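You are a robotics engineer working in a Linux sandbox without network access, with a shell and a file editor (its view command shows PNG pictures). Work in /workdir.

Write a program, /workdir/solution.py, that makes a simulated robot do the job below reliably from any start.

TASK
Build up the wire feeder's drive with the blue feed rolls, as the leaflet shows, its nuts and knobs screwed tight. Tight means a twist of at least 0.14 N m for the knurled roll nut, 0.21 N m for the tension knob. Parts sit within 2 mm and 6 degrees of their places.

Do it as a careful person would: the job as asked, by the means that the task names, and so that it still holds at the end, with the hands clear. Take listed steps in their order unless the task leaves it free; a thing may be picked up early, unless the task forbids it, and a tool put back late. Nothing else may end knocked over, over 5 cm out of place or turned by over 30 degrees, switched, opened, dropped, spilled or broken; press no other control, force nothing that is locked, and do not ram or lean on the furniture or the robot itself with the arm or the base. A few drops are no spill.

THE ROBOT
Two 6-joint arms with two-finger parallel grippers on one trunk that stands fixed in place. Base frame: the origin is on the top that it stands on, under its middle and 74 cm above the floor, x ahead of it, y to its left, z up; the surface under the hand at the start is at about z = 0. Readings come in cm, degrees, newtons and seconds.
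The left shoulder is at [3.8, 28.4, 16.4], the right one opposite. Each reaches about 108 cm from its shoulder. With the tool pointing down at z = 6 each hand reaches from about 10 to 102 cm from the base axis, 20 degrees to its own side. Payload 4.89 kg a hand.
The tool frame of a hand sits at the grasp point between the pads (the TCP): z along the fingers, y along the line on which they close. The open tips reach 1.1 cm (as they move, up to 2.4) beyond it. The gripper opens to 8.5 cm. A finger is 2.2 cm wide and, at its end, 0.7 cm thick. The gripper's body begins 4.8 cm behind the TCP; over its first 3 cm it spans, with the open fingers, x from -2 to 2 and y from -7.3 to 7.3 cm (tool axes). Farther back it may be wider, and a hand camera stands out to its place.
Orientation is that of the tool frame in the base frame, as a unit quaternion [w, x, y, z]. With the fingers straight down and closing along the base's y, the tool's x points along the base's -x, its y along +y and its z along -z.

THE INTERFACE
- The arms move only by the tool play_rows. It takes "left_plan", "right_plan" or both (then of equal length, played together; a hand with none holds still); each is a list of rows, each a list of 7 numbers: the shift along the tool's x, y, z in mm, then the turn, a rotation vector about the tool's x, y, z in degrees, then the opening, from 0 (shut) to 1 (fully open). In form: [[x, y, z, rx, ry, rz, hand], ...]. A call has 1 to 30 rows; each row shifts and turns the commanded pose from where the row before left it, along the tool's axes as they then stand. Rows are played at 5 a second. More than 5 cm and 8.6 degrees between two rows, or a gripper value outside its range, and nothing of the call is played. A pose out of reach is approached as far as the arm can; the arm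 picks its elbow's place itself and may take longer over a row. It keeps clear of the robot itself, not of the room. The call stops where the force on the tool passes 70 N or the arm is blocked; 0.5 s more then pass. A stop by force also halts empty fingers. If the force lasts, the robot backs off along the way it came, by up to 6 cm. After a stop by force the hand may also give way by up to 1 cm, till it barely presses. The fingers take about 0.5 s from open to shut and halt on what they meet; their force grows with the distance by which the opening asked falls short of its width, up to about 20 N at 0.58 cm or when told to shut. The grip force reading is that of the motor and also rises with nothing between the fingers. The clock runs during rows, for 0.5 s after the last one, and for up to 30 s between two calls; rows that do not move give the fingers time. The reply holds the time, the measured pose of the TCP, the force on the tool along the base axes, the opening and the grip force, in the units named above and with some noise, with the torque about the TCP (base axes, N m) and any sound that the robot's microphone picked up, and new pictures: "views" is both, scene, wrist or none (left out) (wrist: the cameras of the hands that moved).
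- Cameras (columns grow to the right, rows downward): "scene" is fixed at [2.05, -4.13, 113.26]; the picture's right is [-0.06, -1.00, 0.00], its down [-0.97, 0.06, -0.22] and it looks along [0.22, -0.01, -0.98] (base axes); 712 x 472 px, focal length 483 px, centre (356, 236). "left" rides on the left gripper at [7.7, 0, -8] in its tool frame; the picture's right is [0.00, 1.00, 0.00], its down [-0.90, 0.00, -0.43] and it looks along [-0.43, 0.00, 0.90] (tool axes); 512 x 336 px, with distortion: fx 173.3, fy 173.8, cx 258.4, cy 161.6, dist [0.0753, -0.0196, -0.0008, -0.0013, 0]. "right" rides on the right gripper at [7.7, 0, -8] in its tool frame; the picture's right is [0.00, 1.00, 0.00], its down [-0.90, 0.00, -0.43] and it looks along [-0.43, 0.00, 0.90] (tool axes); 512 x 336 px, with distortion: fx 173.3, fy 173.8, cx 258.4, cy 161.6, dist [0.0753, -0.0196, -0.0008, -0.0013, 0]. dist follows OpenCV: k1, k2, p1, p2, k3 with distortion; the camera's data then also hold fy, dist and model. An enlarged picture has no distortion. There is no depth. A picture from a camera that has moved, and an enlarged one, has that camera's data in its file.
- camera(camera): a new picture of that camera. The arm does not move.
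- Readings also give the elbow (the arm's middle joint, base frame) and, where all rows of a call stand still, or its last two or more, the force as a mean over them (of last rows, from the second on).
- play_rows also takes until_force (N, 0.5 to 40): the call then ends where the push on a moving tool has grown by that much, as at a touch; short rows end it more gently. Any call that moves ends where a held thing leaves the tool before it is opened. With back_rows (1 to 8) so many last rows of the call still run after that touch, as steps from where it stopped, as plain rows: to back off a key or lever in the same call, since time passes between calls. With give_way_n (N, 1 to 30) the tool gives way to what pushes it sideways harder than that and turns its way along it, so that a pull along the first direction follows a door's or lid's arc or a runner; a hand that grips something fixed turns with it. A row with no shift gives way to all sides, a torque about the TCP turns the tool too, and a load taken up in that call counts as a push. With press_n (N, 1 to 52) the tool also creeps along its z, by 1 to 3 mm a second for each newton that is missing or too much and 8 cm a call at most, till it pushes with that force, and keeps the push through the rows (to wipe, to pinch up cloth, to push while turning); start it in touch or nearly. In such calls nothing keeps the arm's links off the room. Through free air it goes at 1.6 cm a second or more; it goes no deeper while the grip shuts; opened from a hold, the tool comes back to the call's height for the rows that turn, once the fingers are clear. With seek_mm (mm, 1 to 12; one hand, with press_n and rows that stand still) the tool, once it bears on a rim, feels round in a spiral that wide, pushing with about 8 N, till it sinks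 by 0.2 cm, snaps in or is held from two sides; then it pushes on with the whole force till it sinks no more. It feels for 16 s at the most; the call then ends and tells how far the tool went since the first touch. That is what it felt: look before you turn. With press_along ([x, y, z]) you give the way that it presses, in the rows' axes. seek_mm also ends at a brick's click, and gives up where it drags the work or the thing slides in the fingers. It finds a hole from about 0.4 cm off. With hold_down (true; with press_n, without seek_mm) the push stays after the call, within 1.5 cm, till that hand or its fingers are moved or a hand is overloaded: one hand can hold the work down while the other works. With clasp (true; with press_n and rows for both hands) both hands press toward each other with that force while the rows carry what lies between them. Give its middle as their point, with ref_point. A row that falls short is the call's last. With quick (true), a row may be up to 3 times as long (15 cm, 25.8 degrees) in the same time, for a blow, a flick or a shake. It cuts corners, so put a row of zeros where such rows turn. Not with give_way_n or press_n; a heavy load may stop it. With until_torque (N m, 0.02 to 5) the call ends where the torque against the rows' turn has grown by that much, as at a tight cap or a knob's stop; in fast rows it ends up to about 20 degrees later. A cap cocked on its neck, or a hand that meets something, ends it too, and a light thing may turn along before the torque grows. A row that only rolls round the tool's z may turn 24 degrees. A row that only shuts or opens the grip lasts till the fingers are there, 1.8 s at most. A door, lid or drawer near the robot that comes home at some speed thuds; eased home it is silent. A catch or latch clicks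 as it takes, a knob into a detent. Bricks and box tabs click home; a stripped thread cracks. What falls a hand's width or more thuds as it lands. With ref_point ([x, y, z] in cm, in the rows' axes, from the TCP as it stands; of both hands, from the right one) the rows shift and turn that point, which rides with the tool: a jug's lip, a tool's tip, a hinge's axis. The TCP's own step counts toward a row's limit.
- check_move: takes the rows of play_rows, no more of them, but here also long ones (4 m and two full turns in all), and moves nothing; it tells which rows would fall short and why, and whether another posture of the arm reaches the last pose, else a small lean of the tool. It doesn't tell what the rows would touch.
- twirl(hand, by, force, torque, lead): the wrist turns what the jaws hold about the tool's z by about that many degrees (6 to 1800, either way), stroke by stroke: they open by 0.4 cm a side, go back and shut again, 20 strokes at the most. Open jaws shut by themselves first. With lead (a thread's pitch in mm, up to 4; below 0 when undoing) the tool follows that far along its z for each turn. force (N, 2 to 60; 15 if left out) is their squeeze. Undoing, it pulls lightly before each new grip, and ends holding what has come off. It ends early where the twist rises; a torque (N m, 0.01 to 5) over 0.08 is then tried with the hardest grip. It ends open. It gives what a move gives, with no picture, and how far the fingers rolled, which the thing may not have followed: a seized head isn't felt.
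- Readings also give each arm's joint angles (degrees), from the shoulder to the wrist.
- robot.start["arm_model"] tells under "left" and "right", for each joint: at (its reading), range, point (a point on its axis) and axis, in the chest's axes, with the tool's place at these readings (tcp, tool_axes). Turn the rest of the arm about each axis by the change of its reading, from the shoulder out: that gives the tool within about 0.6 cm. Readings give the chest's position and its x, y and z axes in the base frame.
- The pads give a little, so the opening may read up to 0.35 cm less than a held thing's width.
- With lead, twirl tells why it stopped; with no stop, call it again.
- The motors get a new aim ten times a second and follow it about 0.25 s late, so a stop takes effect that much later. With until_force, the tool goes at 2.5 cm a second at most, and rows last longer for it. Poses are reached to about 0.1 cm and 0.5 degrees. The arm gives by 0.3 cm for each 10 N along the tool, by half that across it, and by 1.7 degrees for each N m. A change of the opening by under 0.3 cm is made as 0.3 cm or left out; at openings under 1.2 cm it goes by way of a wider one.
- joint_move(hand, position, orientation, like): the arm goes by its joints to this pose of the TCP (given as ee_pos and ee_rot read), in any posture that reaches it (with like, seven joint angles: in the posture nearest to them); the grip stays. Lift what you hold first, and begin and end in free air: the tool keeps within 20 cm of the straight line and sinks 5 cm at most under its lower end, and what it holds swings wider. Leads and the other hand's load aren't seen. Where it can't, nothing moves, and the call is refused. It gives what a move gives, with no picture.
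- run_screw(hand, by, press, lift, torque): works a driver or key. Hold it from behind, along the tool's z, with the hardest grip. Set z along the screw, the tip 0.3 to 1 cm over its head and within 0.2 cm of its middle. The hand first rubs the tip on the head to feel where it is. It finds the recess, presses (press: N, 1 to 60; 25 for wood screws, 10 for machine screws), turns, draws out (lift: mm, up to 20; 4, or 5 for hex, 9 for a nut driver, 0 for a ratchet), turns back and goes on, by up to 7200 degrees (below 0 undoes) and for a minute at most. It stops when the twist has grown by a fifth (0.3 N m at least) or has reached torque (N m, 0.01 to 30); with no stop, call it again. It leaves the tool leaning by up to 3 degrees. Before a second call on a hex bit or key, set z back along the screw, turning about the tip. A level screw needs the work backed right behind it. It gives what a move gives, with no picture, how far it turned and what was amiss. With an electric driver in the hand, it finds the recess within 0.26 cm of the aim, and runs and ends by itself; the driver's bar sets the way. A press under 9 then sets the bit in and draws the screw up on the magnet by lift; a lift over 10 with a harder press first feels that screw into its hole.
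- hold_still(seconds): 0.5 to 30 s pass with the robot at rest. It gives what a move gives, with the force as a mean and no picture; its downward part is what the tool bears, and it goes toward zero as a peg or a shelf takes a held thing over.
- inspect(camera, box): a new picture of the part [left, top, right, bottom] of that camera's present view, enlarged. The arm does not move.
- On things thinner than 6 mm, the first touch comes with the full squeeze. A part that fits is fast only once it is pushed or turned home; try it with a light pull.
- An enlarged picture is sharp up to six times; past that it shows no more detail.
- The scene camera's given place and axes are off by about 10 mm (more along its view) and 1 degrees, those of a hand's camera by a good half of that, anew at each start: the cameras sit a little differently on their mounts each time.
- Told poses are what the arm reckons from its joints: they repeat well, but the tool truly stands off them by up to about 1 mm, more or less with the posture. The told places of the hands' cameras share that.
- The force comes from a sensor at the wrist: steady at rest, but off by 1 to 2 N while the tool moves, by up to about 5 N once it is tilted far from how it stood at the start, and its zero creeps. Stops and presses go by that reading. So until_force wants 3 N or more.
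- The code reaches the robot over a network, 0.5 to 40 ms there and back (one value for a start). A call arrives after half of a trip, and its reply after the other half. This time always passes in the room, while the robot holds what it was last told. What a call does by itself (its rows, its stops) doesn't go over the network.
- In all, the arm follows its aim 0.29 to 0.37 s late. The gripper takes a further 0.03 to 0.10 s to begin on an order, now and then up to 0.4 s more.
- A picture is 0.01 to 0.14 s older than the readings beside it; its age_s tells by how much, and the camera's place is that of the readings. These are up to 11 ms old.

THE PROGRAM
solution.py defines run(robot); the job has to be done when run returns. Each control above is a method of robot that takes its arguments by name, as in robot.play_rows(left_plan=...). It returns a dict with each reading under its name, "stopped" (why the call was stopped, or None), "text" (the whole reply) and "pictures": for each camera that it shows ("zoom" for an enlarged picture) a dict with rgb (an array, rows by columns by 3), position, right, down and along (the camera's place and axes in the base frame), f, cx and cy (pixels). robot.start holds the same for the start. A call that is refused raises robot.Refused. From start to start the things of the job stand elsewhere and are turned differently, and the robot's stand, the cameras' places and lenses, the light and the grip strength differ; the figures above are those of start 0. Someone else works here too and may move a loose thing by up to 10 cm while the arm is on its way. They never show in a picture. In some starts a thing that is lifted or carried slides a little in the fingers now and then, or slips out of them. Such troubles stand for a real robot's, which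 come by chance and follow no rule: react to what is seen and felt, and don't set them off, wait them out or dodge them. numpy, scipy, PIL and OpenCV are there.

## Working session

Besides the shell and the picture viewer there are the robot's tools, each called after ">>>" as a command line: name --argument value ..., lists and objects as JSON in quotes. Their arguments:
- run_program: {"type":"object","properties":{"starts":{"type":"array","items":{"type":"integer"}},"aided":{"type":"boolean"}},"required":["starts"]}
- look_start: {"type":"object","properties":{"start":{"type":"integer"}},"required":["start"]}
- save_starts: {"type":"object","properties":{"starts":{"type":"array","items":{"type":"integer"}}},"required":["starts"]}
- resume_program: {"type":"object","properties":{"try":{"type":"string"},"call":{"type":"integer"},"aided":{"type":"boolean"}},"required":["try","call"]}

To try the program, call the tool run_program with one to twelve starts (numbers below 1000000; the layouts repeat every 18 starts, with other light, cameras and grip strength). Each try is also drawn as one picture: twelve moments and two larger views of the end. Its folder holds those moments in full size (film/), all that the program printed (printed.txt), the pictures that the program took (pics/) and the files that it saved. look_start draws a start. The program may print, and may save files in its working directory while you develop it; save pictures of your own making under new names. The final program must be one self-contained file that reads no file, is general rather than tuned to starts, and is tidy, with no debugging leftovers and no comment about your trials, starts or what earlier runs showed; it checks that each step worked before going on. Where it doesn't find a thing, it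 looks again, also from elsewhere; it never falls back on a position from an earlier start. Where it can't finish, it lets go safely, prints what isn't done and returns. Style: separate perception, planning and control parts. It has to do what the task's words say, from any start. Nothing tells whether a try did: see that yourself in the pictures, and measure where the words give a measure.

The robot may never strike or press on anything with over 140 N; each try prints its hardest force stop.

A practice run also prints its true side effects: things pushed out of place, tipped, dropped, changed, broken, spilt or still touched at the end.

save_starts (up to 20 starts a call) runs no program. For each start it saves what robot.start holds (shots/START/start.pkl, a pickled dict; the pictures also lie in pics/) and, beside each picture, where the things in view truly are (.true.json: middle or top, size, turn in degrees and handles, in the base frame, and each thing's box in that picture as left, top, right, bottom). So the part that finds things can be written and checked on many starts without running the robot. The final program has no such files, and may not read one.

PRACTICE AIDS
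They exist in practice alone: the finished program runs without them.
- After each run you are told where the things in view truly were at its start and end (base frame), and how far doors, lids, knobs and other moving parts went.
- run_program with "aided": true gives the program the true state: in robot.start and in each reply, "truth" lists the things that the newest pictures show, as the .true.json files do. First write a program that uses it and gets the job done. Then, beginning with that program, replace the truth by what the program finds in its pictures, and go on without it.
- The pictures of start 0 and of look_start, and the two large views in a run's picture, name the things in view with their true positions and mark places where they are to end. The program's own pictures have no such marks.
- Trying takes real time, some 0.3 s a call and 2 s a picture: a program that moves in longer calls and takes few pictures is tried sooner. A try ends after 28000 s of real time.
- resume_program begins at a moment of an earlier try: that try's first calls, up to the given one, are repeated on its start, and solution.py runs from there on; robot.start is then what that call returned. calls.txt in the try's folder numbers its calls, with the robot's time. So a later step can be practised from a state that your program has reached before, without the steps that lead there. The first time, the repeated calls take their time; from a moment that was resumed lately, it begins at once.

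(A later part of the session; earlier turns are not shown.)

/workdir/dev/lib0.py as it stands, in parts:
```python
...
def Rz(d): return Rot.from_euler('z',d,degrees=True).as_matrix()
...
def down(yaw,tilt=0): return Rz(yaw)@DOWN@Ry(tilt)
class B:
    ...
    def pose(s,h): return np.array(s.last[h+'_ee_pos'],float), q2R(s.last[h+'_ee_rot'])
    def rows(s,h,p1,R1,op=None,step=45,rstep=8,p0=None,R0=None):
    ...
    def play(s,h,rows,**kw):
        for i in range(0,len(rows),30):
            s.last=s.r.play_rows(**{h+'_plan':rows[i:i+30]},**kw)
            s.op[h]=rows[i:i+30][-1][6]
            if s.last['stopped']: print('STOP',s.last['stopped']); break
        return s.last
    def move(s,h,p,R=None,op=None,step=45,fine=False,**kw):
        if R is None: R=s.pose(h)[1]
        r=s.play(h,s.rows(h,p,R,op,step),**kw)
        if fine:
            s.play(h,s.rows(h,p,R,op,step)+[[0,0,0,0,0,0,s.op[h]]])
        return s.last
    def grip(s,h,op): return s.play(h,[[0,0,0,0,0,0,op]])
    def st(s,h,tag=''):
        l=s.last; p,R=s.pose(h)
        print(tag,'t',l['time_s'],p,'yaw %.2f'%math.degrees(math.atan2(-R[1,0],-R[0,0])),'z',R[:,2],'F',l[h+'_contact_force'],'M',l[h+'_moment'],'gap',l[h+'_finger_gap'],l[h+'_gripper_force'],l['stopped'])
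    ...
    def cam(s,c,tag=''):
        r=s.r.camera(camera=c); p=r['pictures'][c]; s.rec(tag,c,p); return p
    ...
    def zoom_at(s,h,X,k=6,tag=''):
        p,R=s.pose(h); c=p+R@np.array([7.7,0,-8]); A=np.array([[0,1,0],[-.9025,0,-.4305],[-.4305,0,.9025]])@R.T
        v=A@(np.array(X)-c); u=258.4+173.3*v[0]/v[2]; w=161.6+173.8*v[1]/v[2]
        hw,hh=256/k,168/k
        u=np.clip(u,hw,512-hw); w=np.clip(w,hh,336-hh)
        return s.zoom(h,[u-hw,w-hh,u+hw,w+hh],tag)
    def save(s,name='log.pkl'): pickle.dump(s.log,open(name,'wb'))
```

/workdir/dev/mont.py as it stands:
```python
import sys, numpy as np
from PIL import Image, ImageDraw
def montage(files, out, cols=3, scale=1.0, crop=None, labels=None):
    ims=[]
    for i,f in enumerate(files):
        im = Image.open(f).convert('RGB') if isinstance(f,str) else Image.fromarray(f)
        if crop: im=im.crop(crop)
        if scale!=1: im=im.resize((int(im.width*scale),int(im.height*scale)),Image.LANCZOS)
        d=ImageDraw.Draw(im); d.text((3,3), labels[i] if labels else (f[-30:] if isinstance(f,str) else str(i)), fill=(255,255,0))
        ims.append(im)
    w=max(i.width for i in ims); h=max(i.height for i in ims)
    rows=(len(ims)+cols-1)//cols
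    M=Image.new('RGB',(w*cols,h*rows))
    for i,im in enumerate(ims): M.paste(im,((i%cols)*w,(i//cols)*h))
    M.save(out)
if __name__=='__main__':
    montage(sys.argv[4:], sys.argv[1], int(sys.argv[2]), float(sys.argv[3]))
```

View /workdir/out/a.png

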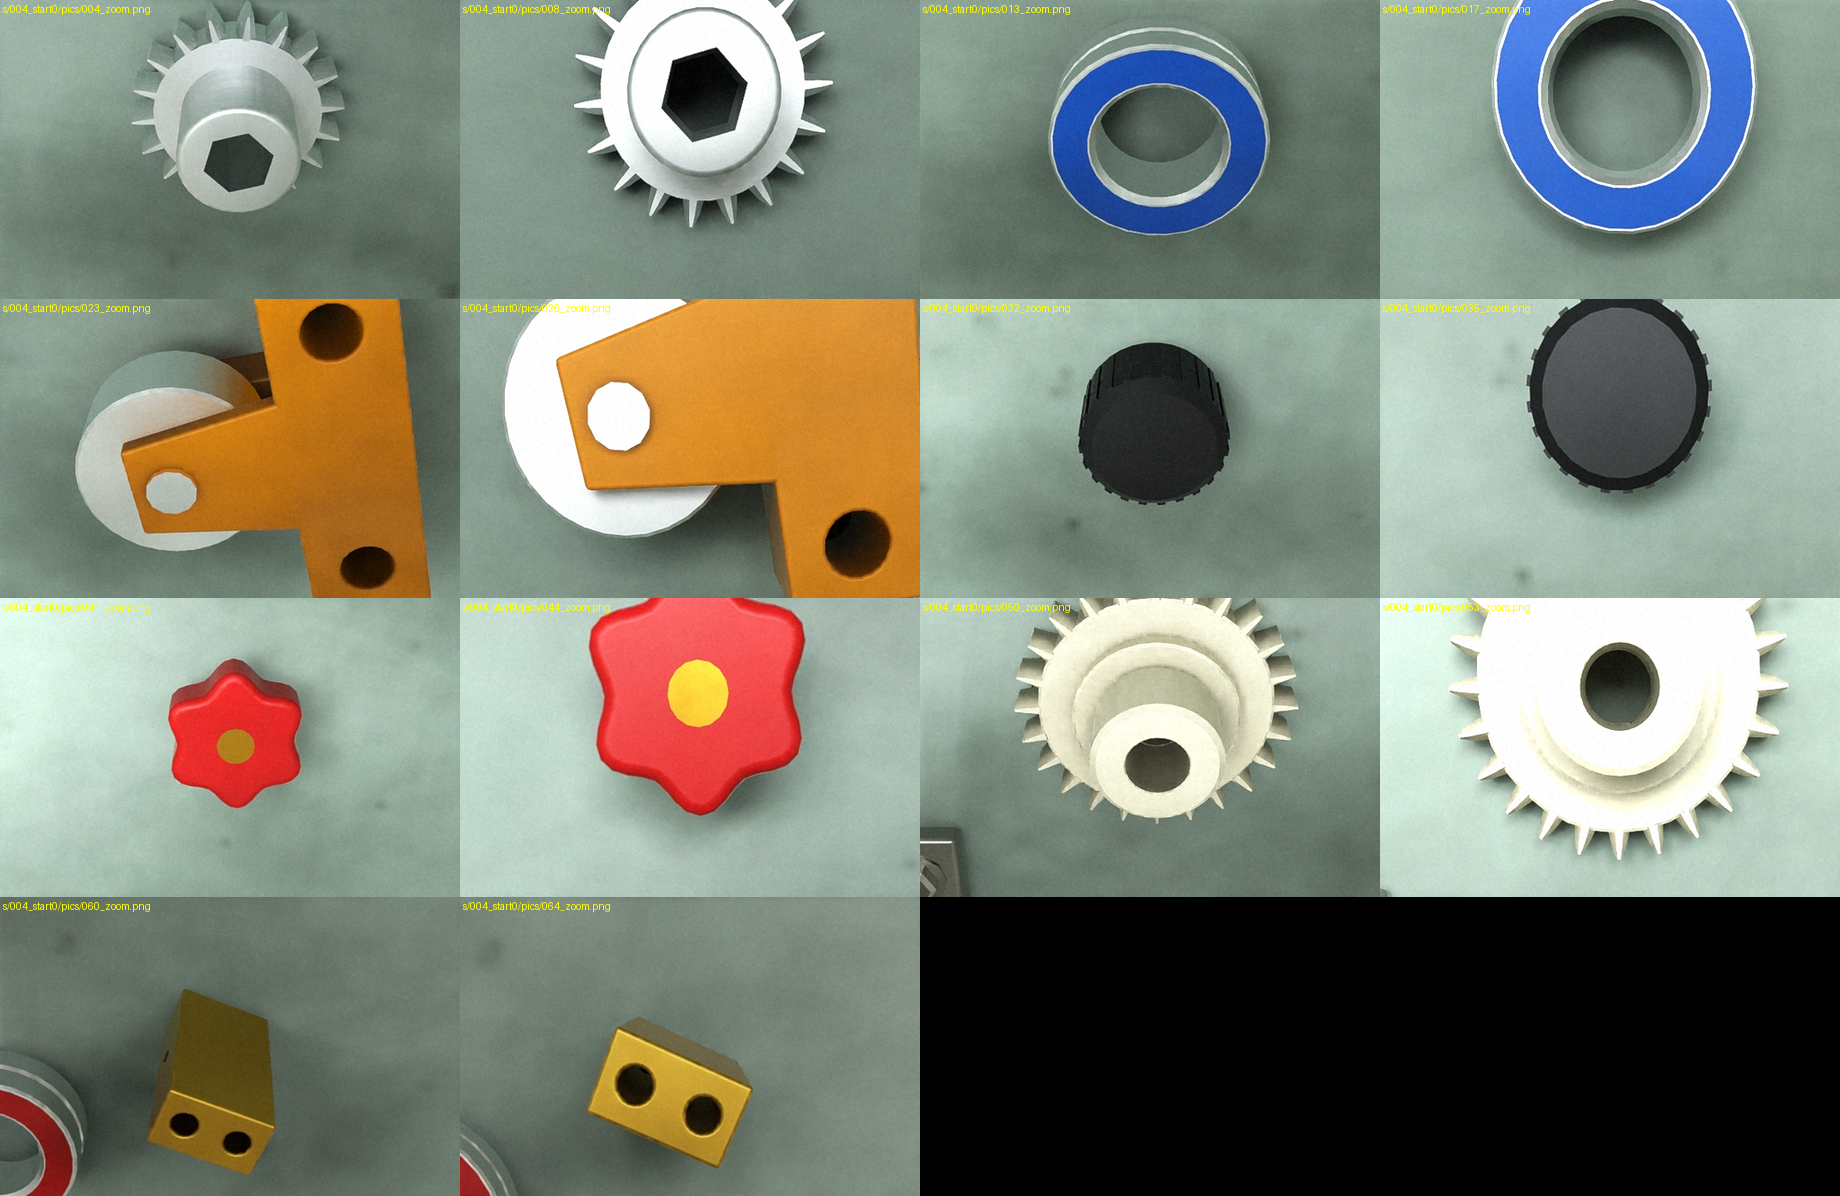

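View /workdir/out/b.png

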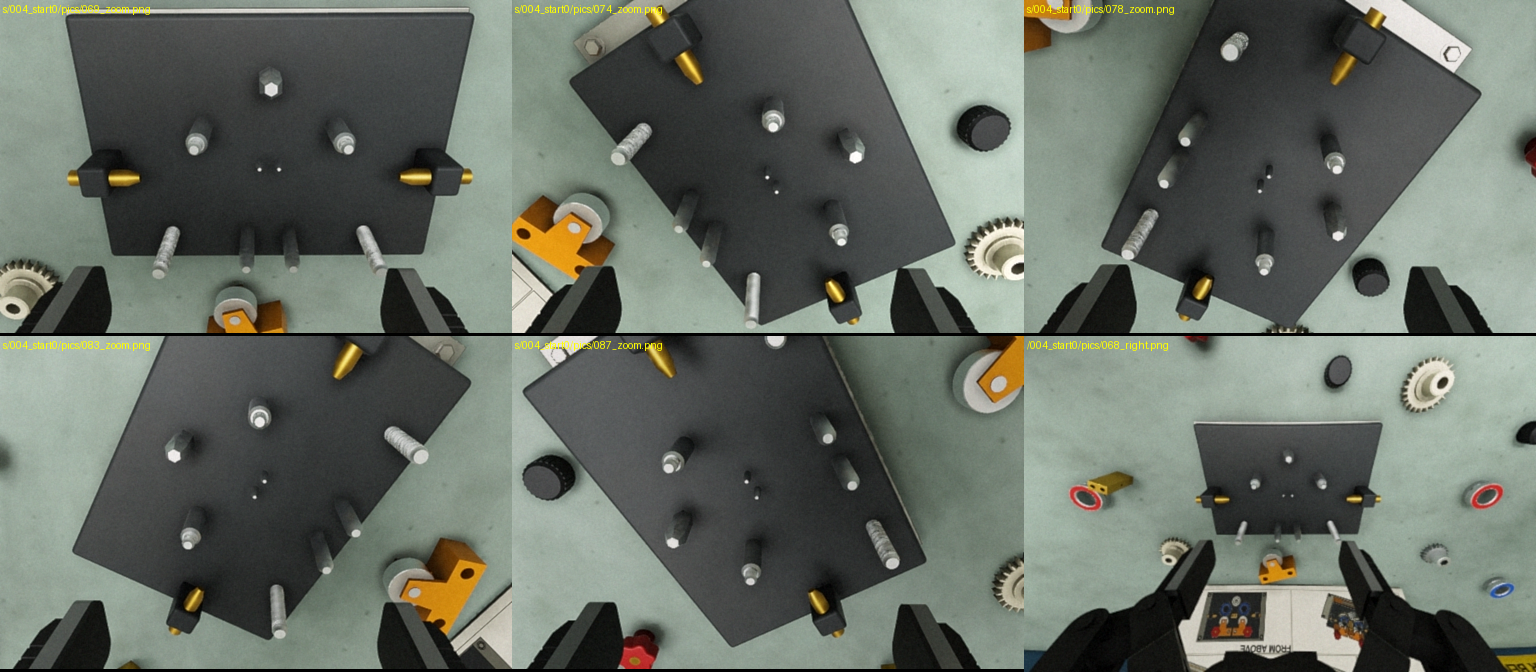

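```bash
cd /workdir; cat > dev/ba1.py <<'EOF'
import sys; sys.path.insert(0,'dev')
from lib0 import *
from scipy.optimize import least_squares
L=[x for x in pickle.load(open('runs/004_start0/log.pkl','rb')) if x['tag']=='plate' and 'dist' not in x['pic']]
print(len(L)); print({k:v for k,v in L[0]['pic'].items() if k!='rgb'}, L[0]['pose'])
names=['hex','postR','postL','dowR','dowL','studR','pivR','pivL','studL','c_nearR','c_nearL','c_farR','c_farL']
obs=[{'hex':(271,89),'postR':(195,148),'postL':(348,148),'dowR':(260,169),'dowL':(279,169),'studR':(159,273),'pivR':(246,268),'pivL':(294,268),'c_nearR':(66,14),'c_nearL':(474,14),'c_farR':(111,255),'c_farL':(425,254)},
{'hex':(344,156),'postR':(261,124),'postL':(328,240),'dowR':(255,177),'dowL':(265,191),'studR':(105,158),'pivR':(166,228),'pivL':(194,263),'studL':(239,323),'c_nearL':(444,243),'c_farR':(57,81),'c_farL':(250,325)},
{'hex':(315,235),'postR':(312,168),'postL':(240,270),'dowR':(244,177),'dowL':(235,191),'studR':(206,50),'pivR':(160,140),'pivL':(139,183),'studL':(104,255),'c_nearR':(458,94),'c_farL':(77,245)},
{'hex':(174,119),'postR':(190,207),'postL':(259,84),'dowR':(254,161),'dowL':(264,145),'studR':(279,298),'pivR':(327,233),'pivL':(356,197),'studL':(420,120),'c_nearR':(72,215),'c_farL':(471,46),'c_farR':(270,304)},
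{'hex':(160,205),'postR':(238,243),'postL':(158,130),'dowR':(245,157),'dowL':(235,141),'studR':(380,226),'pivR':(340,148),'pivL':(317,101),'c_nearR':(220,311),'c_nearL':(11,55),'c_farR':(415,226)}]
def refine(img,u,v):
    g=img.astype(float).mean(2); 
    for it in range(4):
        yy,xx=np.mgrid[:g.shape[0],:g.shape[1]]
        m=((xx-u)**2+(yy-v)**2)<7**2
        pk=g[((xx-u)**2+(yy-v)**2)<2.5**2].mean() if 0 else g[m].max()
        w=np.clip(g-0.8*pk,0,0.1*pk)*m
        u,v=(w*xx).sum()/w.sum(),(w*yy).sum()/w.sum()
    return u,v
O=[]
for i,o in enumerate(obs):
    for n,(u,v) in o.items():
        if not n.startswith('c_'): u,v=refine(L[i]['pic']['rgb'],u,v)
        O.append((i,names.index(n),u,v))
def proj(pic,X,cal,pose):
    A=np.array([pic['right'],pic['down'],pic['along']]); c=pic['position']+pose[1]@cal[:3]
    v=Rot.from_rotvec(cal[3:6]).as_matrix()@A@(X-c)
    return np.array([pic['cx']+pic['f']*v[0]/v[2],pic['cy']+pic['f']*v[1]/v[2]])
def res(x):
    cal=x[:6]; X=x[6:].reshape(-1,3)
    r=[ (proj(L[i]['pic'],X[j],cal,L[i]['pose'])-[u,v])*(0.3 if j>=9 else 1) for i,j,u,v in O]
    return np.r_[np.ravel(r),cal[:3]/0.5*0.3,cal[3:]/0.01*0.3]
x0=np.r_[np.zeros(6),np.tile([31,-11,7.],len(names))]
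s=least_squares(res,x0); print('rms',np.sqrt(np.mean(s.fun**2)),s.x[:3],np.degrees(s.x[3:6]))
X=s.x[6:].reshape(-1,3)
o=(X[1]+X[2])/2; ey=X[8]-X[5]; ey[2]=0; ey/=np.linalg.norm(ey); ex=np.cross(ey,[0,0,1]); print(o,ey)
for n,x in zip(names,X): print(n, '%.3f %.3f %.3f'%((x-o)@ex,(x-o)@ey,x[2]))
EOF
python3 dev/ba1.py
```

```text
5
{'position': array([ 23.34, -11.03,  24.05]), 'right': array([0.008, 1.   , 0.008]), 'down': array([ 0.905, -0.011,  0.424]), 'along': array([ 0.424,  0.004, -0.905]), 'f': 385.8, 'cx': 257.3, 'cy': 173.8, 'age_s': 0.038} (array([ 31.07, -10.98,  16.02]), array([[-1.   ,  0.008, -0.006],
       [ 0.008,  1.   ,  0.008],
       [ 0.006,  0.008, -1.   ]]))
rms 0.23339103038992456 [0.481 0.471 0.591] [-0.288  0.416  0.191]
[ 28.94  -10.011   7.807] [0.004 1.    0.   ]
hex -2.444 0.001 7.000
postR -0.001 -3.361 7.811
postL 0.001 3.361 7.803
dowR 1.977 -0.492 5.508
dowL 1.975 0.493 5.503
studR 6.441 -5.548 8.166
pivR 6.425 -1.184 7.908
pivL 6.434 1.185 7.929
studL 6.441 5.548 8.209
c_nearR -5.304 -9.412 4.170
c_nearL -5.272 9.406 4.207
c_farR 8.229 -9.425 4.234
c_farL 8.237 9.487 4.165
```

```bash
cd /workdir; cat > dev/e3.py <<'EOF'
def run(robot):
    b=B(robot)
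    T=robot.start['truth']
    def th(n,i=0): return np.array([t for t in T if t['name']==n][i]['centre'])
    b.move('right',[45,-40,35],down(0))
    h='left'
    r=robot.check_move(left_plan=b.rows(h,[16.1,23.3,4],down(0),step=1000,rstep=1000)); print(r)
    r=robot.check_move(left_plan=b.rows(h,[16.1,23.3,4],down(-90),step=1000,rstep=1000)); print(r['text'])
    r=robot.check_move(left_plan=b.rows(h,[-2,10,4],down(-90),step=100,rstep=1000)); print(r['text'])
    P=np.array([31,-10,7])
    b.move(h,[35,0,30],down(0))
    for d,yaw,tilt in [((0,0,9),0,0),((0,0,16),0,0),((4,3,9),0,0),((3,-3,6),0,0),((0,0,9),-90,0),((0,0,9),-170,0),((0,0,9),90,0),((-4,0,7),0,-25),((0,4,7),-90,-25)]:
        b.move(h,P+d,down(yaw,tilt),fine=True); b.st(h,'plate')
        b.zoom_at(h,P,2.4,'plate')
    b.move(h,[30,10,16],down(0))
    for n,i in [('drive pinion',0),('blue feed roll',0),('pressure arm',0),('knurled roll nut',0),('carrier gear',0)]:
        c=th(n,i)
        k=3.2 if n=='pressure arm' else 4.2
        b.move(h,[c[0],c[1],12],down(0)); 
        b.move(h,[c[0],c[1],6.5],down(0),fine=True)
        b.zoom_at(h,c,k,n)
        b.move(h,[c[0]+6.0,c[1],8],down(0),fine=True);
        b.zoom_at(h,c,k,n)
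        b.move(h,[c[0]+1.0,c[1],12],down(-90))
        b.move(h,[c[0],c[1]+3,6],down(-90,-28),fine=True);
        b.zoom_at(h,c,k,n)
        b.move(h,[c[0],c[1],14],down(0))
    b.move(h,[35,15,20],down(0),fine=True)
    h='right'
    b.move(h,[35,-10,26],down(90,-62),fine=True); b.st(h)
    for op in (1,0.45,0):
        b.grip('left',op); b.st('left')
        b.zoom_at(h,[35,15,25],2.2,'gripper')
    b.move('left',[35,15,20],down(-90),op=1,fine=True); 
    for op in (1,0.55,0.27):
        b.grip('left',op); b.st('left')
        b.zoom_at(h,[35,15,25],2.2,'gripper')
    b.move(h,[30,-10,26],down(150,-30),fine=True); b.st(h); b.cam(h,'mast')
    b.save()
EOF
cat dev/lib0.py dev/e3.py > solution.py
```

```text
(no output)
```

>>> run_program --starts '[0]' --aided true

```text
start 0: the program ran to its end; ended at 124 s after 114 calls; force stops 0; side effects: none; picture: runs/005_start0/film.png
truly, at the start (base frame, cm): drive pinion middle [44.5, 15.1, 1.2], turned 15.0 degrees; brass wire guide middle [30.9, -32.5, 2.0], turned -113.0 degrees; carrier gear middle [20.3, 5.6, 1.3], turned 46.0 degrees; blue feed roll middle [52.0, 28.6, 0.7], turned 106.0 degrees; pressure arm middle [34.1, 29.8, 1.5], turned 11.0 degrees; carrier gear middle [43.7, -28.6, 1.3], turned 80.0 degrees; blue feed roll middle [29.6, -49.6, 0.7], turned -42.0 degrees; pressure arm middle [45.6, -12.0, 1.5], turned -73.0 degrees; knurled roll nut middle [25.3, 19.9, 0.9], turned -39.0 degrees; tension knob middle [16.1, 23.3, 1.3], turned 2.0 degrees; knurled roll nut middle [18.8, -4.6, 0.9], turned -111.0 degrees; tension knob middle [15.1, -18.9, 1.3], turned -85.0 degrees; feeder leaflet middle [62.2, -9.2, 13.3], turned -91.0 degrees; red feed roll middle [33.5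, 17.5, 0.7], turned -90.0 degrees
truly, at the end (base frame, cm): drive pinion middle [44.5, 15.1, 1.2], turned 15.0 degrees; brass wire guide middle [30.9, -32.5, 2.0], turned -113.0 degrees; carrier gear middle [20.3, 5.6, 1.3], turned 46.0 degrees; blue feed roll middle [52.0, 28.6, 0.7], turned 106.0 degrees; pressure arm middle [34.1, 29.8, 1.5], turned 11.0 degrees; carrier gear middle [43.7, -28.6, 1.3], turned 80.0 degrees; blue feed roll middle [29.6, -49.6, 0.7], turned -42.0 degrees; pressure arm middle [45.6, -12.0, 1.5], turned -73.0 degrees; knurled roll nut middle [25.3, 19.9, 0.9], turned -39.0 degrees; tension knob middle [16.1, 23.3, 1.3], turned 2.0 degrees; knurled roll nut middle [18.8, -4.6, 0.9], turned -111.0 degrees; tension knob middle [15.1, -18.9, 1.3], turned -85.0 degrees; red feed roll middle [33.5, 17.5, 0.7], turned -90.0 degrees; feeder leaflet middle [62.2, -9.2, 13.3], turned -91.0 degrees; red feed roll middle [33.5, -37.5, 0.7], turned -90.0 degrees
5], 'yaw': -91.0, 'tilt': 0, 'foot_top_z': [0.0, 26.5]}], 'pictures': {}}
left hand would fall short: row 1 (row 1: the arm would meet the robot's body; short by 2.5 cm and 5.0 degrees; no clear posture reaches the last pose from here; it does with the tool turned by [0.0, 15.0, 0.0] degrees about the base axes)
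every row is in reach
plate t 6.3 [31.01 -9.98 16.  ] yaw -0.00 z [-0.002 -0.01  -1.   ] F [-0.6, -0.3, 0.1] M [0.04, -0.09, 0.01] gap 8.52 0.2 None
plate t 8.4 [ 31.01 -10.    22.94] yaw -0.00 z [ 0.002  0.002 -1.   ] F [-0.5, -0.6, -0.2] M [0.08, -0.09, -0.02] gap 8.52 0.0 None
plate t 10.4 [34.98 -7.   15.98] yaw -0.00 z [ 0.004  0.004 -1.   ] F [-1.0, -1.0, 0.9] M [0.14, -0.15, 0.01] gap 8.52 0.1 None
plate t 12.6 [ 34.06 -12.94  13.01] yaw 0.11 z [ 0.002 -0.004 -1.   ] F [-1.6, -0.4, -0.2] M [0.06, -0.24, 0.0] gap 8.52 0.0 None
plate t 16.7 [30.96 -9.98 15.99] yaw -89.84 z [ 0.004 -0.001 -1.   ] F [-0.8, -1.0, 0.5] M [0.16, -0.13, 0.0] gap 8.52 0.1 None
plate t 20.6 [ 31.04 -10.02  15.97] yaw -170.24 z [-0.002 -0.002 -1.   ] F [-0.8, -0.9, 0.2] M [0.13, -0.12, 0.0] gap 8.52 0.0 None
plate t 23.6 [ 30.93 -10.06  16.02] yaw 133.84 z [-0.001 -0.002 -1.   ] F [-1.4, -0.4, 0.9] M [0.07, -0.21, 0.0] gap 8.52 0.1 None
plate t 25.3 [ 30.73 -10.13  16.03] yaw 133.33 z [ 0.008  0.008 -1.   ] F [-1.1, -0.7, 0.1] M [0.1, -0.18, 0.01] gap 8.52 0.0 None
plate t 30.5 [30.95 -5.96 14.02] yaw -90.22 z [-0.004 -0.42  -0.908] F [-0.4, 0.4, -0.8] M [-0.11, -0.1, 0.05] gap 8.52 0.1 None
 t 110.8 [34.99 -9.99 25.97] yaw 89.88 z [ 0.004  0.883 -0.47 ] F [1.7, 2.8, -0.3] M [-0.2, 0.18, 0.19] gap 8.52 0.2 None
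 t 111.6 [35.   14.97 19.99] yaw 0.34 z [-0.002 -0.004 -1.   ] F [-1.6, -1.0, -0.1] M [0.13, -0.24, -0.01] gap 8.52 0.0 None
 t 112.9 [35.   14.97 19.98] yaw 0.34 z [-0.002 -0.004 -1.   ] F [-1.7, -1.1, 0.0] M [0.15, -0.26, 0.0] gap 3.81 0.1 None
 t 113.9 [35.   14.97 19.98] yaw 0.34 z [-0.002 -0.004 -1.   ] F [-1.5, -1.0, 0.0] M [0.14, -0.23, -0.01] gap 0.0 15.9 None
 t 118.8 [34.93 14.95 20.03] yaw -90.00 z [-0.001  0.001 -1.   ] F [-1.1, -0.7, -0.3] M [0.1, -0.18, -0.01] gap 8.48 0.0 None
 t 119.8 [34.93 15.07 20.05] yaw -90.00 z [ 0.     0.003 -1.   ] F [-1.0, -0.6, -0.3] M [0.08, -0.15, 0.0] gap 4.67 0.0 None
 t 120.8 [34.93 15.07 20.04] yaw -90.00 z [-0.001  0.001 -1.   ] F [-0.8, -0.9, -0.5] M [0.13, -0.14, 0.01] gap 2.28 0.0 None
 t 124.3 [ 30.03 -10.05  26.  ] yaw 149.94 z [-0.432  0.254 -0.866] F [0.1, 0.4, -1.3] M [-0.01, 0.1, 0.01] gap 8.52 0.0 None
```

```bash
cd /workdir; grep -o "'text': [^}]*" runs/005_start0/printed.txt | head -1 | cut -c1-400; head -c 300 runs/005_start0/printed.txt; P=runs/005_start0/pics; Z=($(ls $P/*zoom.png)); python3 dev/mont.py out/a.png 3 1 ${Z[@]:9:15};  python3 dev/mont.py out/b.png 3 1 ${Z[@]:24:6} $(ls $P/*right.png | sed -n 2p) ${Z[@]:7:2}
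```

```text
'text': "left hand would fall short: row 1 (row 1: the arm would meet the robot's body; short by 3.1 cm and 0.0 degrees; no clear posture reaches the last pose from here; it does with the tool turned by [11.0, 11.0, 0.0] degrees about the base axes)", 'left hand would fall short': "row 1 (row 1: the arm would meet the robot's body; short by 3.1 cm and 0.0 degrees; no clear posture reaches the last
{'stopped': None, 'text': "left hand would fall short: row 1 (row 1: the arm would meet the robot's body; short by 3.1 cm and 0.0 degrees; no clear posture reaches the last pose from here; it does with the tool turned by [11.0, 11.0, 0.0] degrees about the base axes)", 'left hand would fall short': 
```

View /workdir/out/a.png

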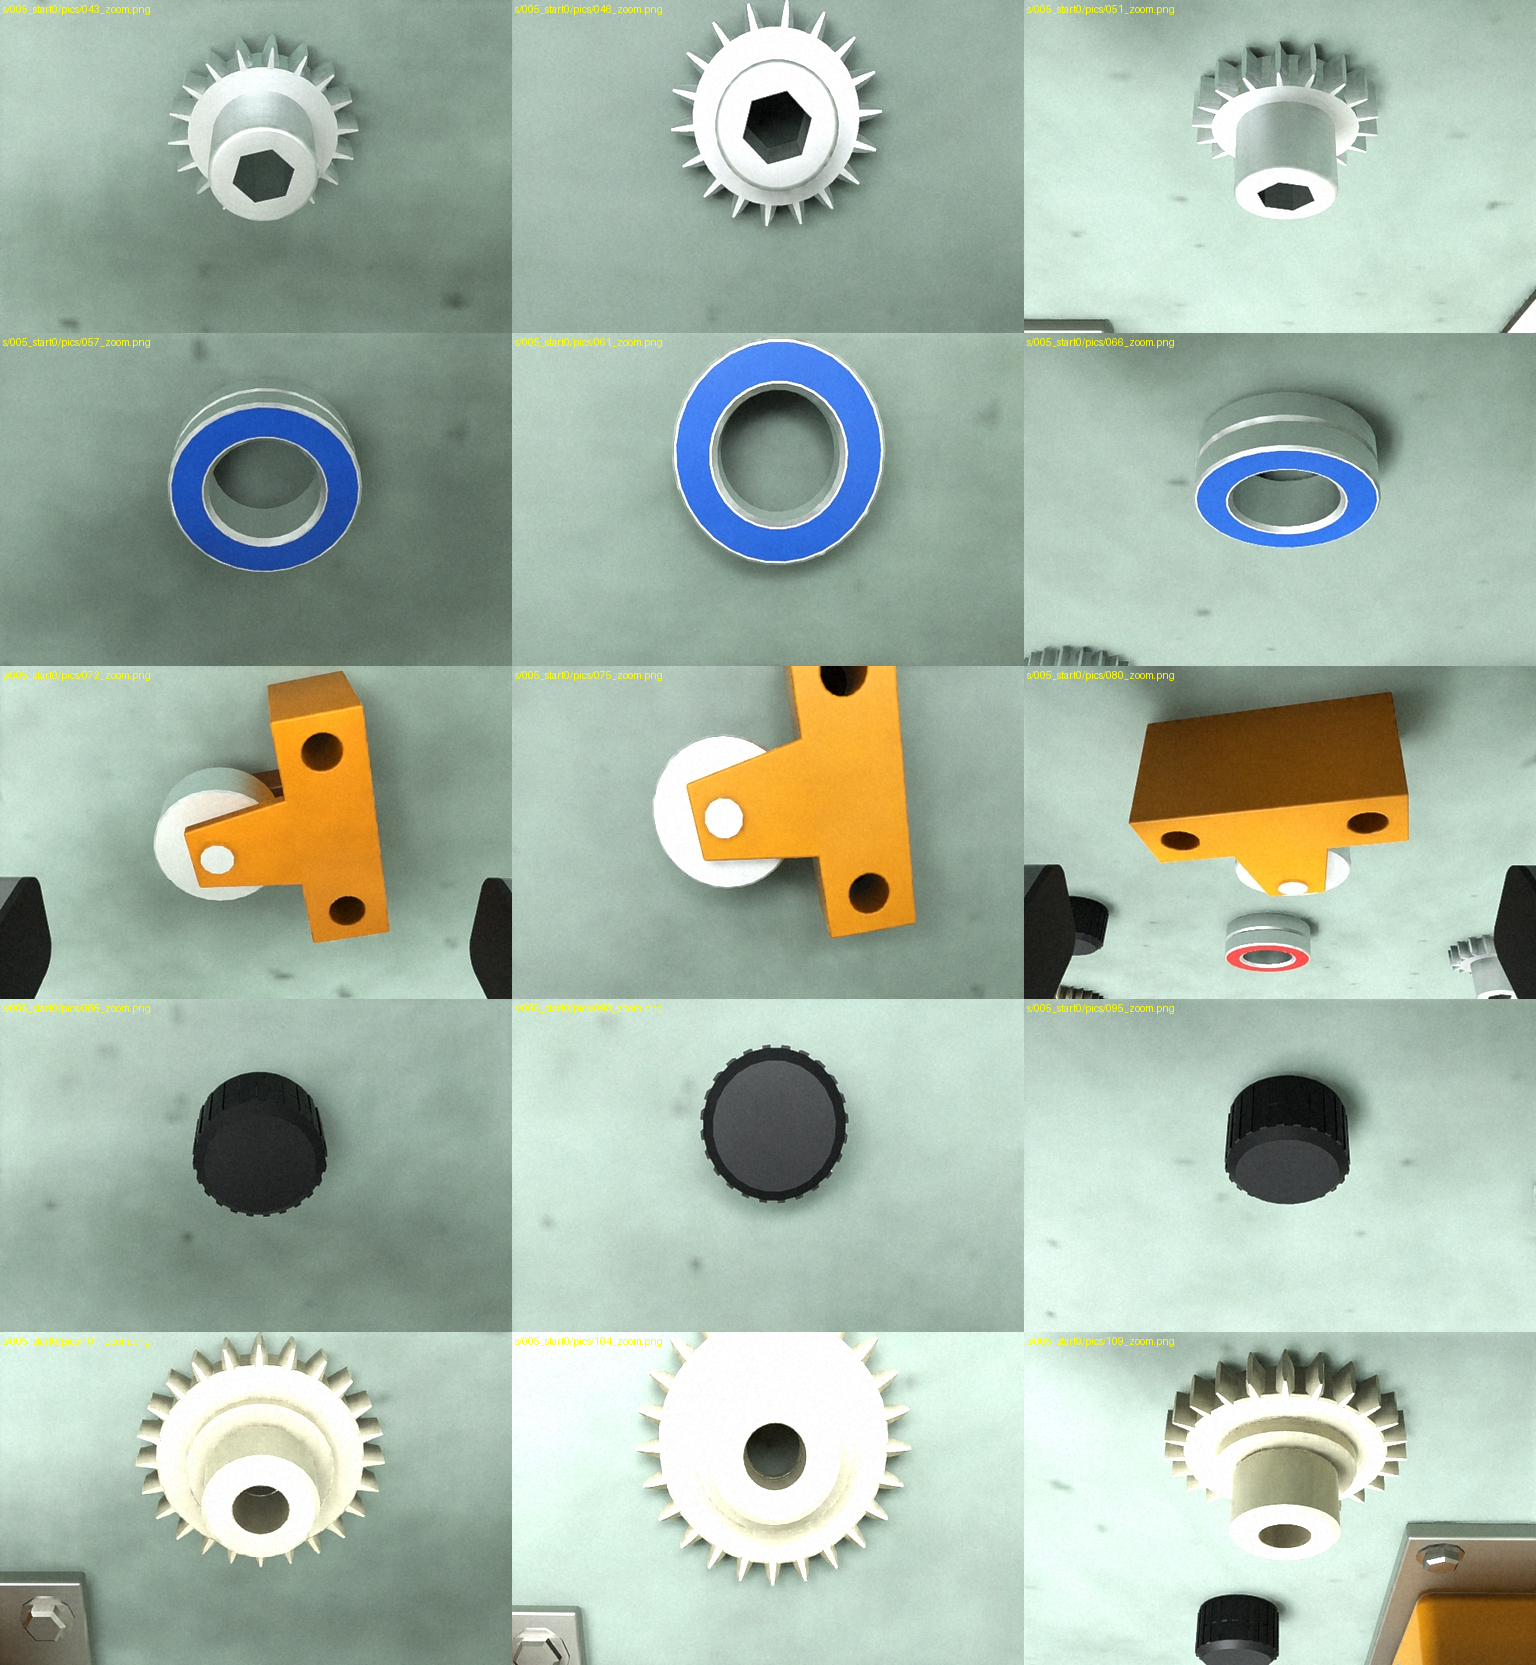

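View /workdir/out/b.png

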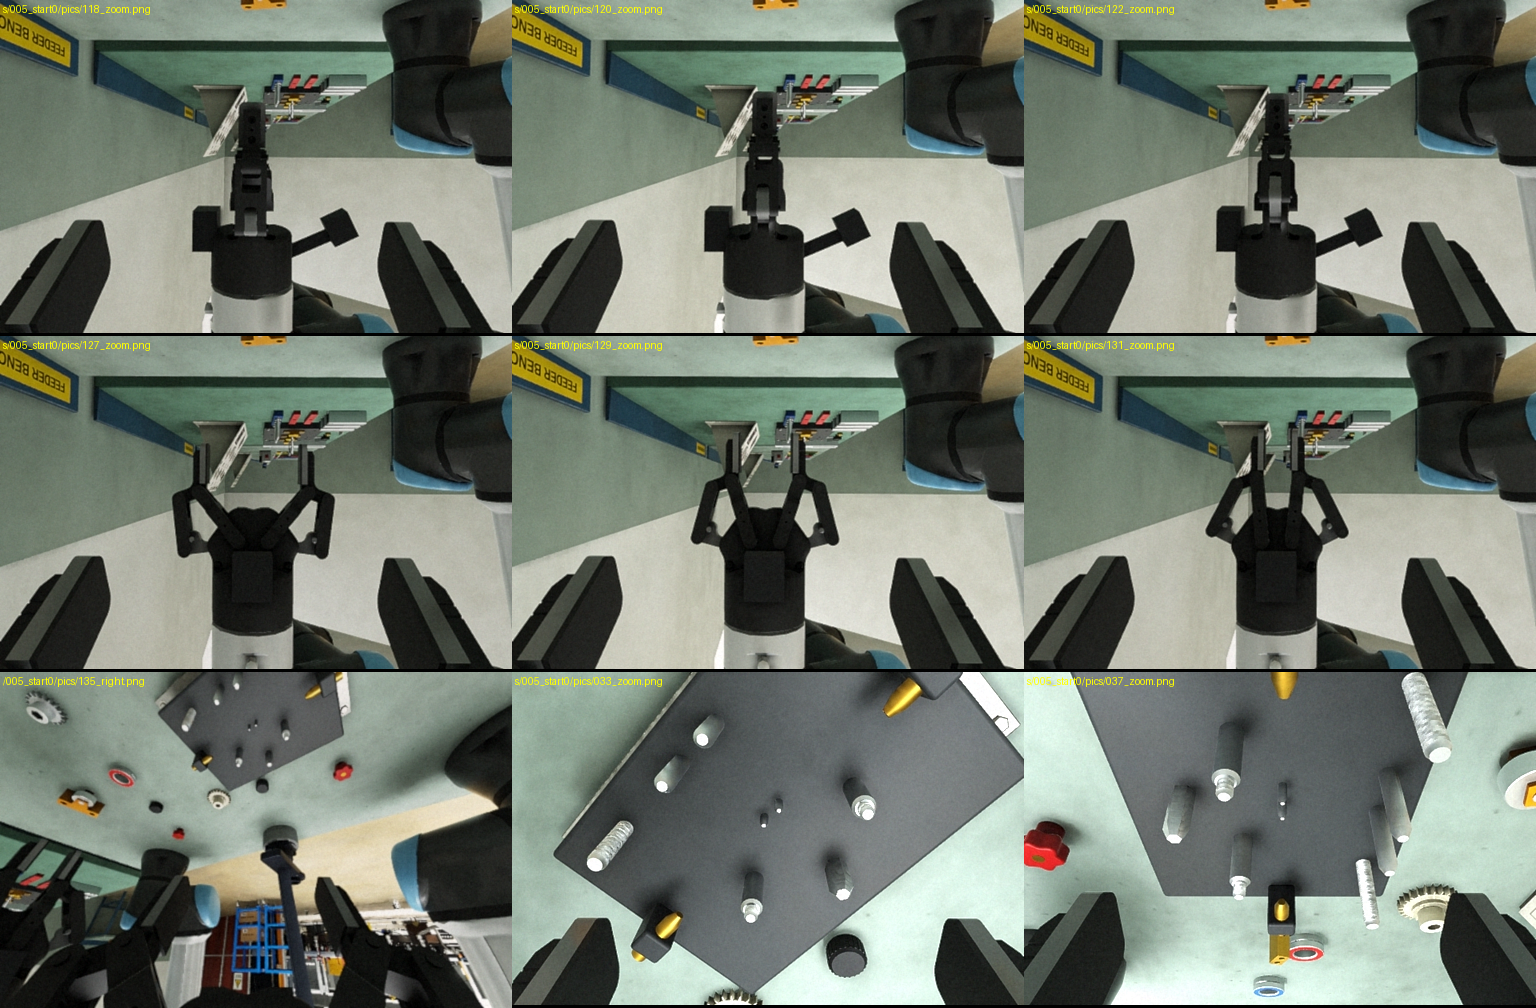

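```bash
cd /workdir; cat > dev/ba2.py <<'EOF'
import sys; sys.path.insert(0,'dev')
from lib0 import *
from mont import montage
from scipy.optimize import least_squares
LOG=pickle.load(open('runs/005_start0/log.pkl','rb'))
L=[x for x in LOG if x['tag']=='plate']
names=['hex','postR','postL','dowR','dowL','studR','pivR','pivL','studL']
M=np.array([[-2.466,0,7.4],[0,-3.4,8.2],[0,3.4,8.2],[2,-.5,5.9],[2,.5,5.9],[6.5,-5.6,8.6],[6.5,-1.2,8.3],[6.5,1.2,8.3],[6.5,5.6,8.6]])
rad=np.array([.3,.2,.2,.1,.1,.25,.2,.2,.25])
X0=M@Rz(-0.23).T+[28.94,-10.01,0]
def proj(pic,X,cal,pose):
    A=np.array([pic['right'],pic['down'],pic['along']]); c=pic['position']+pose[1]@cal[:3]
    v=(X-c)@(Rot.from_rotvec(cal[3:6]).as_matrix()@A).T
    return np.stack([pic['cx']+pic['f']*v[...,0]/v[...,2],pic['cy']+pic['f']*v[...,1]/v[...,2]],-1)
from scipy.ndimage import map_coordinates, gaussian_filter
def find(i,X,r,cal,R):
    pic=L[i]['pic']; g=pic['rgb'].astype(float).mean(2)
    a=np.linspace(0,2*np.pi,24,endpoint=False); c=np.c_[np.cos(a),np.sin(a),0*a]
    u0=proj(pic,X,cal,L[i]['pose']); 
    if not(10<u0[0]<502 and 10<u0[1]<326): return None
    ri=proj(pic,X+c*r*.7,cal,L[i]['pose']); ro=proj(pic,X+c*r*1.4,cal,L[i]['pose'])
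    d=np.stack(np.meshgrid(np.arange(-R,R+.01,.25),np.arange(-R,R+.01,.25)),-1).reshape(-1,1,2)
    f=lambda p: map_coordinates(g,[(p+d)[...,1],(p+d)[...,0]],order=1)
    s=np.sqrt(np.clip(f(ri)-f(ro),0,None)).mean(1); k=s.argmax()
    return (u0+d[k,0]) if s[k]>3 else None
if __name__=='__main__':
  cal=np.zeros(6); X=X0.copy()
  for it,R in enumerate([16,8,4]):
    O=[]
    for i in range(len(L)):
        for j in range(9):
            if it==0 and j in(3,4): continue
            u=find(i,X[j],rad[j],cal,R)
            if u is not None: O.append((i,j,*u))
    def res(x):
        cal=x[:6]; X=x[6:].reshape(-1,3)
        r=[ (proj(L[i]['pic'],X[j],cal,L[i]['pose'])-[u,v]) for i,j,u,v in O]
        return np.r_[np.ravel(r),cal[:3]/0.5*0.3,cal[3:]/0.01*0.3,((X-X.mean(0))-(X0-X0.mean(0))).ravel()*.3]
    s=least_squares(res,np.r_[cal,X.ravel()],loss='cauchy',f_scale=[3,1,.5][it]); cal=s.x[:6]; X=s.x[6:].reshape(-1,3)
    print(len(O),'med',np.median(np.abs(s.fun[:2*len(O)])),cal[:3],np.degrees(cal[3:6]))
  e=s.fun[:2*len(O)].reshape(-1,2)
  for i in range(len(L)): print(i,np.median(e[[o[0]==i for o in O]],0),np.abs(e[[o[0]==i for o in O]]).max())
  o=(X[1]+X[2])/2; ey=X[8]-X[5]; ey[2]=0; ey/=np.linalg.norm(ey); ex=np.cross(ey,[0,0,1]); print(o,ey)
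  for n,x in zip(names,X): print(n, '%.3f %.3f %.3f'%((x-o)@ex,(x-o)@ey,x[2]))
  pickle.dump((cal,X),open('out/cal_left0.pkl','wb'))
EOF
python3 dev/ba2.py
```

```text
61 med 0.3821873185448297 [-0.515 -0.168  0.489] [ 0.609 -0.145  0.261]
78 med 0.213453542997172 [-0.611 -0.158  0.549] [ 0.525 -0.12   0.254]
77 med 0.19963722714584264 [-0.602 -0.168  0.51 ] [ 0.532 -0.15   0.251]
0 [0.282 0.197] 1.5361395691541588
1 [-0.064 -0.014] 1.3546339905573745
2 [ 0.019 -0.195] 1.420715603933985
3 [-0.298  0.056] 1.486234385611283
4 [-0.238 -0.056] 1.2184969845032327
5 [-0.043  0.054] 0.3995815841930437
6 [0.508 0.01 ] 1.5792595162580199
7 [-0.305 -0.012] 0.8794574622539244
8 [0.209 0.009] 1.3707422915542224
[ 28.997 -10.066   8.331] [-0.003  1.     0.   ]
hex -2.487 -0.015 7.465
postR -0.002 -3.395 8.335
postL 0.002 3.395 8.326
dowR 1.982 -0.503 5.988
dowL 1.983 0.493 5.984
studR 6.462 -5.593 8.681
pivR 6.452 -1.184 8.398
pivL 6.447 1.172 8.400
studL 6.462 5.566 8.702
```

```bash
cd /workdir; cat > dev/e4.py <<'EOF'
def run(robot):
    b=B(robot)
    h='right'
    def show(tag,p,R):
        q,S=b.pose(h); print('%-10s'%tag,b.last['time_s'],(q-p)*10,Rot.from_matrix(S@R.T).as_rotvec(degrees=True), b.last[h+'_contact_force'])
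    Z=[[0,0,0,0,0,0,1]]
    for p,R in [(np.array([31,-10,16.]),down(0)),(np.array([28,-14,13.]),down(70))]:
        b.move(h,p,R); show('move',p,R)
        b.play(h,Z); show('still',p,R)
        b.play(h,Z*5); show('still5',p,R)
        for k in range(3):
            b.move(h,p,R); show('corr',p,R)
        for k in range(4):
            b.play(h,[[0.2,0,0,0,0,0,1]]); show('+.2x',p,R)
        for k in range(4):
            b.play(h,[[-0.2,0,0,0,0,0,1]]); show('-.2x',p,R)
        b.play(h,[[0,0,10,0,0,0,1]]); show('+10z',p,R)
        b.play(h,[[0,0,10,0,0,0,1]]); show('+10z',p,R)
        b.play(h,[[0,0,-10,0,0,0,1]]*2); show('-20z',p,R)
        b.play(h,[[0,0,-40,0,0,0,1],[0,0,40,0,0,0,1]]); show('+-40z',p,R)
        b.play(h,[[40,0,0,0,0,0,1],[-40,0,0,0,0,0,1]]); show('+-40x',p,R)
        b.play(h,[[0,0,0,0,0,20,1],[0,0,0,0,0,-20,1]]); show('+-20rz',p,R)
    print(b.last['text'])
EOF
cat dev/lib0.py dev/e4.py > solution.py
```

```text
(no output)
```

>>> run_program --starts '[0]'

```text
start 0: the program ran to its end; ended at 39 s after 40 calls; force stops 0; side effects: none; picture: runs/006_start0/film.png
truly, at the start (base frame, cm): drive pinion middle [44.5, 15.1, 1.2], turned 15.0 degrees; brass wire guide middle [30.9, -32.5, 2.0], turned -113.0 degrees; carrier gear middle [20.3, 5.6, 1.3], turned 46.0 degrees; blue feed roll middle [52.0, 28.6, 0.7], turned 106.0 degrees; pressure arm middle [34.1, 29.8, 1.5], turned 11.0 degrees; carrier gear middle [43.7, -28.6, 1.3], turned 80.0 degrees; blue feed roll middle [29.6, -49.6, 0.7], turned -42.0 degrees; pressure arm middle [45.6, -12.0, 1.5], turned -73.0 degrees; knurled roll nut middle [25.3, 19.9, 0.9], turned -39.0 degrees; tension knob middle [16.1, 23.3, 1.3], turned 2.0 degrees;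 knurled roll nut middle [18.8, -4.6, 0.9], turned -111.0 degrees; tension knob middle [15.1, -18.9, 1.3], turned -85.0 degrees; feeder leaflet middle [62.2, -9.2, 13.3], turned -91.0 degrees; red feed roll middle [33.5, 17.5, 0.7], turned -90.0 degrees
truly, at the end (base frame, cm): drive pinion middle [44.5, 15.1, 1.2], turned 15.0 degrees; carrier gear middle [20.3, 5.6, 1.3], turned 46.0 degrees; blue feed roll middle [52.0, 28.6, 0.7], turned 106.0 degrees; pressure arm middle [34.1, 29.8, 1.5], turned 11.0 degrees; carrier gear middle [43.7, -28.6, 1.3], turned 80.0 degrees; pressure arm middle [45.6, -12.0, 1.5], turned -73.0 degrees; knurled roll nut middle [25.3, 19.9, 0.9], turned -39.0 degrees; tension knob middle [16.1, 23.3, 1.3], turned 2.0 degrees; knurled roll nut middle [18.8, -4.6, 0.9], turned -111.0 degrees; tension knob middle [15.1, -18.9, 1.3], turned -85.0 degrees; feeder leaflet middle [62.2, -9.2, 13.3], turned -91.0 degrees; red feed roll middle [33.5, 17.5, 0.7], turned -90.0 degrees
[0.4, -0.2, 0.1]
-20z       16.4 [ 0.6  0.3 -0.5] [0.115 0.    0.   ] [0.1, 0.1, -0.4]
+-40z      17.6 [ 0.2  0.5 -0.2] [0. 0. 0.] [-0.1, 0.2, 0.0]
+-40x      18.6 [ 0.7  0.8 -0.4] [0.115 0.115 0.   ] [0.3, 0.5, -0.5]
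+-20rz     19.6 [ 0.2  0.2 -0.5] [0.115 0.    0.   ] [0.0, 0.9, -0.5]
move       22.0 [ 0.5 -0.1 -0.2] [0.028 0.16  0.303] [0.3, 0.7, -0.4]
still      22.9 [ 0.4  0.  -0.2] [-0.066  0.094  0.209] [0.3, 0.9, -0.3]
still5     24.5 [ 0.4  0.  -0.2] [-0.066  0.094  0.05 ] [0.5, 0.9, -0.5]
corr       25.3 [-0.6  0.  -0.2] [-0.066  0.094  0.05 ] [0.4, 0.6, -0.3]
corr       26.1 [0.5 0.3 0.8] [-0.066  0.094  0.05 ] [-0.1, 0.9, -0.6]
corr       26.9 [-0.7 -0.1 -0.3] [ 0.009 -0.413 -0.363] [0.6, 0.6, 0.1]
+.2x       27.7 [-1.  -0.8 -0.4] [ 0.009 -0.413 -0.363] [0.6, 0.6, 0.1]
+.2x       28.5 [-0.9 -0.8 -0.4] [ 0.009 -0.413 -0.363] [0.4, 0.5, -0.1]
+.2x       29.4 [-1.  -0.8 -0.4] [ 0.009 -0.413 -0.363] [0.5, 0.7, -0.1]
+.2x       30.2 [-1.  -0.8 -0.4] [ 0.009 -0.413 -0.363] [0.5, 0.7, 0.0]
-.2x       31.0 [-1.  -0.8 -0.4] [ 0.009 -0.413 -0.363] [0.6, 0.6, -0.2]
-.2x       31.8 [-1.  -0.8 -0.4] [ 0.009 -0.413 -0.363] [0.4, 0.8, -0.2]
-.2x       32.6 [-0.9 -0.8 -0.4] [ 0.009 -0.413 -0.363] [0.6, 0.7, -0.1]
-.2x       33.4 [-1.  -0.8 -0.4] [ 0.009 -0.413 -0.363] [0.6, 0.8, -0.1]
+10z       34.2 [ -0.5  -0.2 -10.3] [ 0.009 -0.413 -0.363] [0.7, 1.2, 0.0]
+10z       35.1 [ -0.4  -0.5 -20.3] [-0.15  -0.385 -0.363] [0.6, 0.8, 0.2]
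-20z       36.1 [-0.5 -0.6 -0.3] [ 0.009 -0.413 -0.363] [0.8, 0.6, -1.4]
+-40z      37.1 [-0.6 -0.6 -0.5] [-0.15  -0.385 -0.363] [0.6, 0.8, -0.5]
+-40x      38.1 [-0.9 -0.2 -0.3] [-0.216 -0.291 -0.363] [0.7, 0.0, -0.8]
+-20rz     39.1 [-0.6 -0.1 -0.4] [-0.15  -0.385 -0.204] [0.2, -0.1, 0.1]
time_s: 39.1
left_ee_pos: [52.07, 20.88, 33.47]
left_ee_rot: [0.0, 0.0, 1.0, 0.0]
left_contact_force: [-0.8, -2.0, 0.8]
left_moment: [0.29, -0.09, -0.01]
left_finger_gap: 8.52
left_gripper_force: 0.1
left_joint angles: [9.3, -0.4, 0.0, 92.2, 91.8, 90.0, 9.3]
left_elbow: [5.59, 41.4, 58.9]
right_ee_pos: [27.94, -14.01, 12.96]
right_ee_rot: [0.002, -0.572, 0.82, -0.003]
right_contact_force: [0.2, -0.1, 0.1]
right_moment: [0.0, 0.02, 0.02]
right_finger_gap: 8.52
right_gripper_force: 0.2
right_joint angles: [30.0, -14.4, 0.0, 135.8, 121.7, 90.3, -39.8]
right_elbow: [-3.52, -46.71, 57.61]
right joints allow a turn about the tool's z of: [210.0, -130.0]
chest position: [0.0, -0.01, 16.39]
chest axes: [[1.0, 0.0, 0.0], [0.0, 1.0, 0.0], [0.0, 0.0, 1.0]]
```

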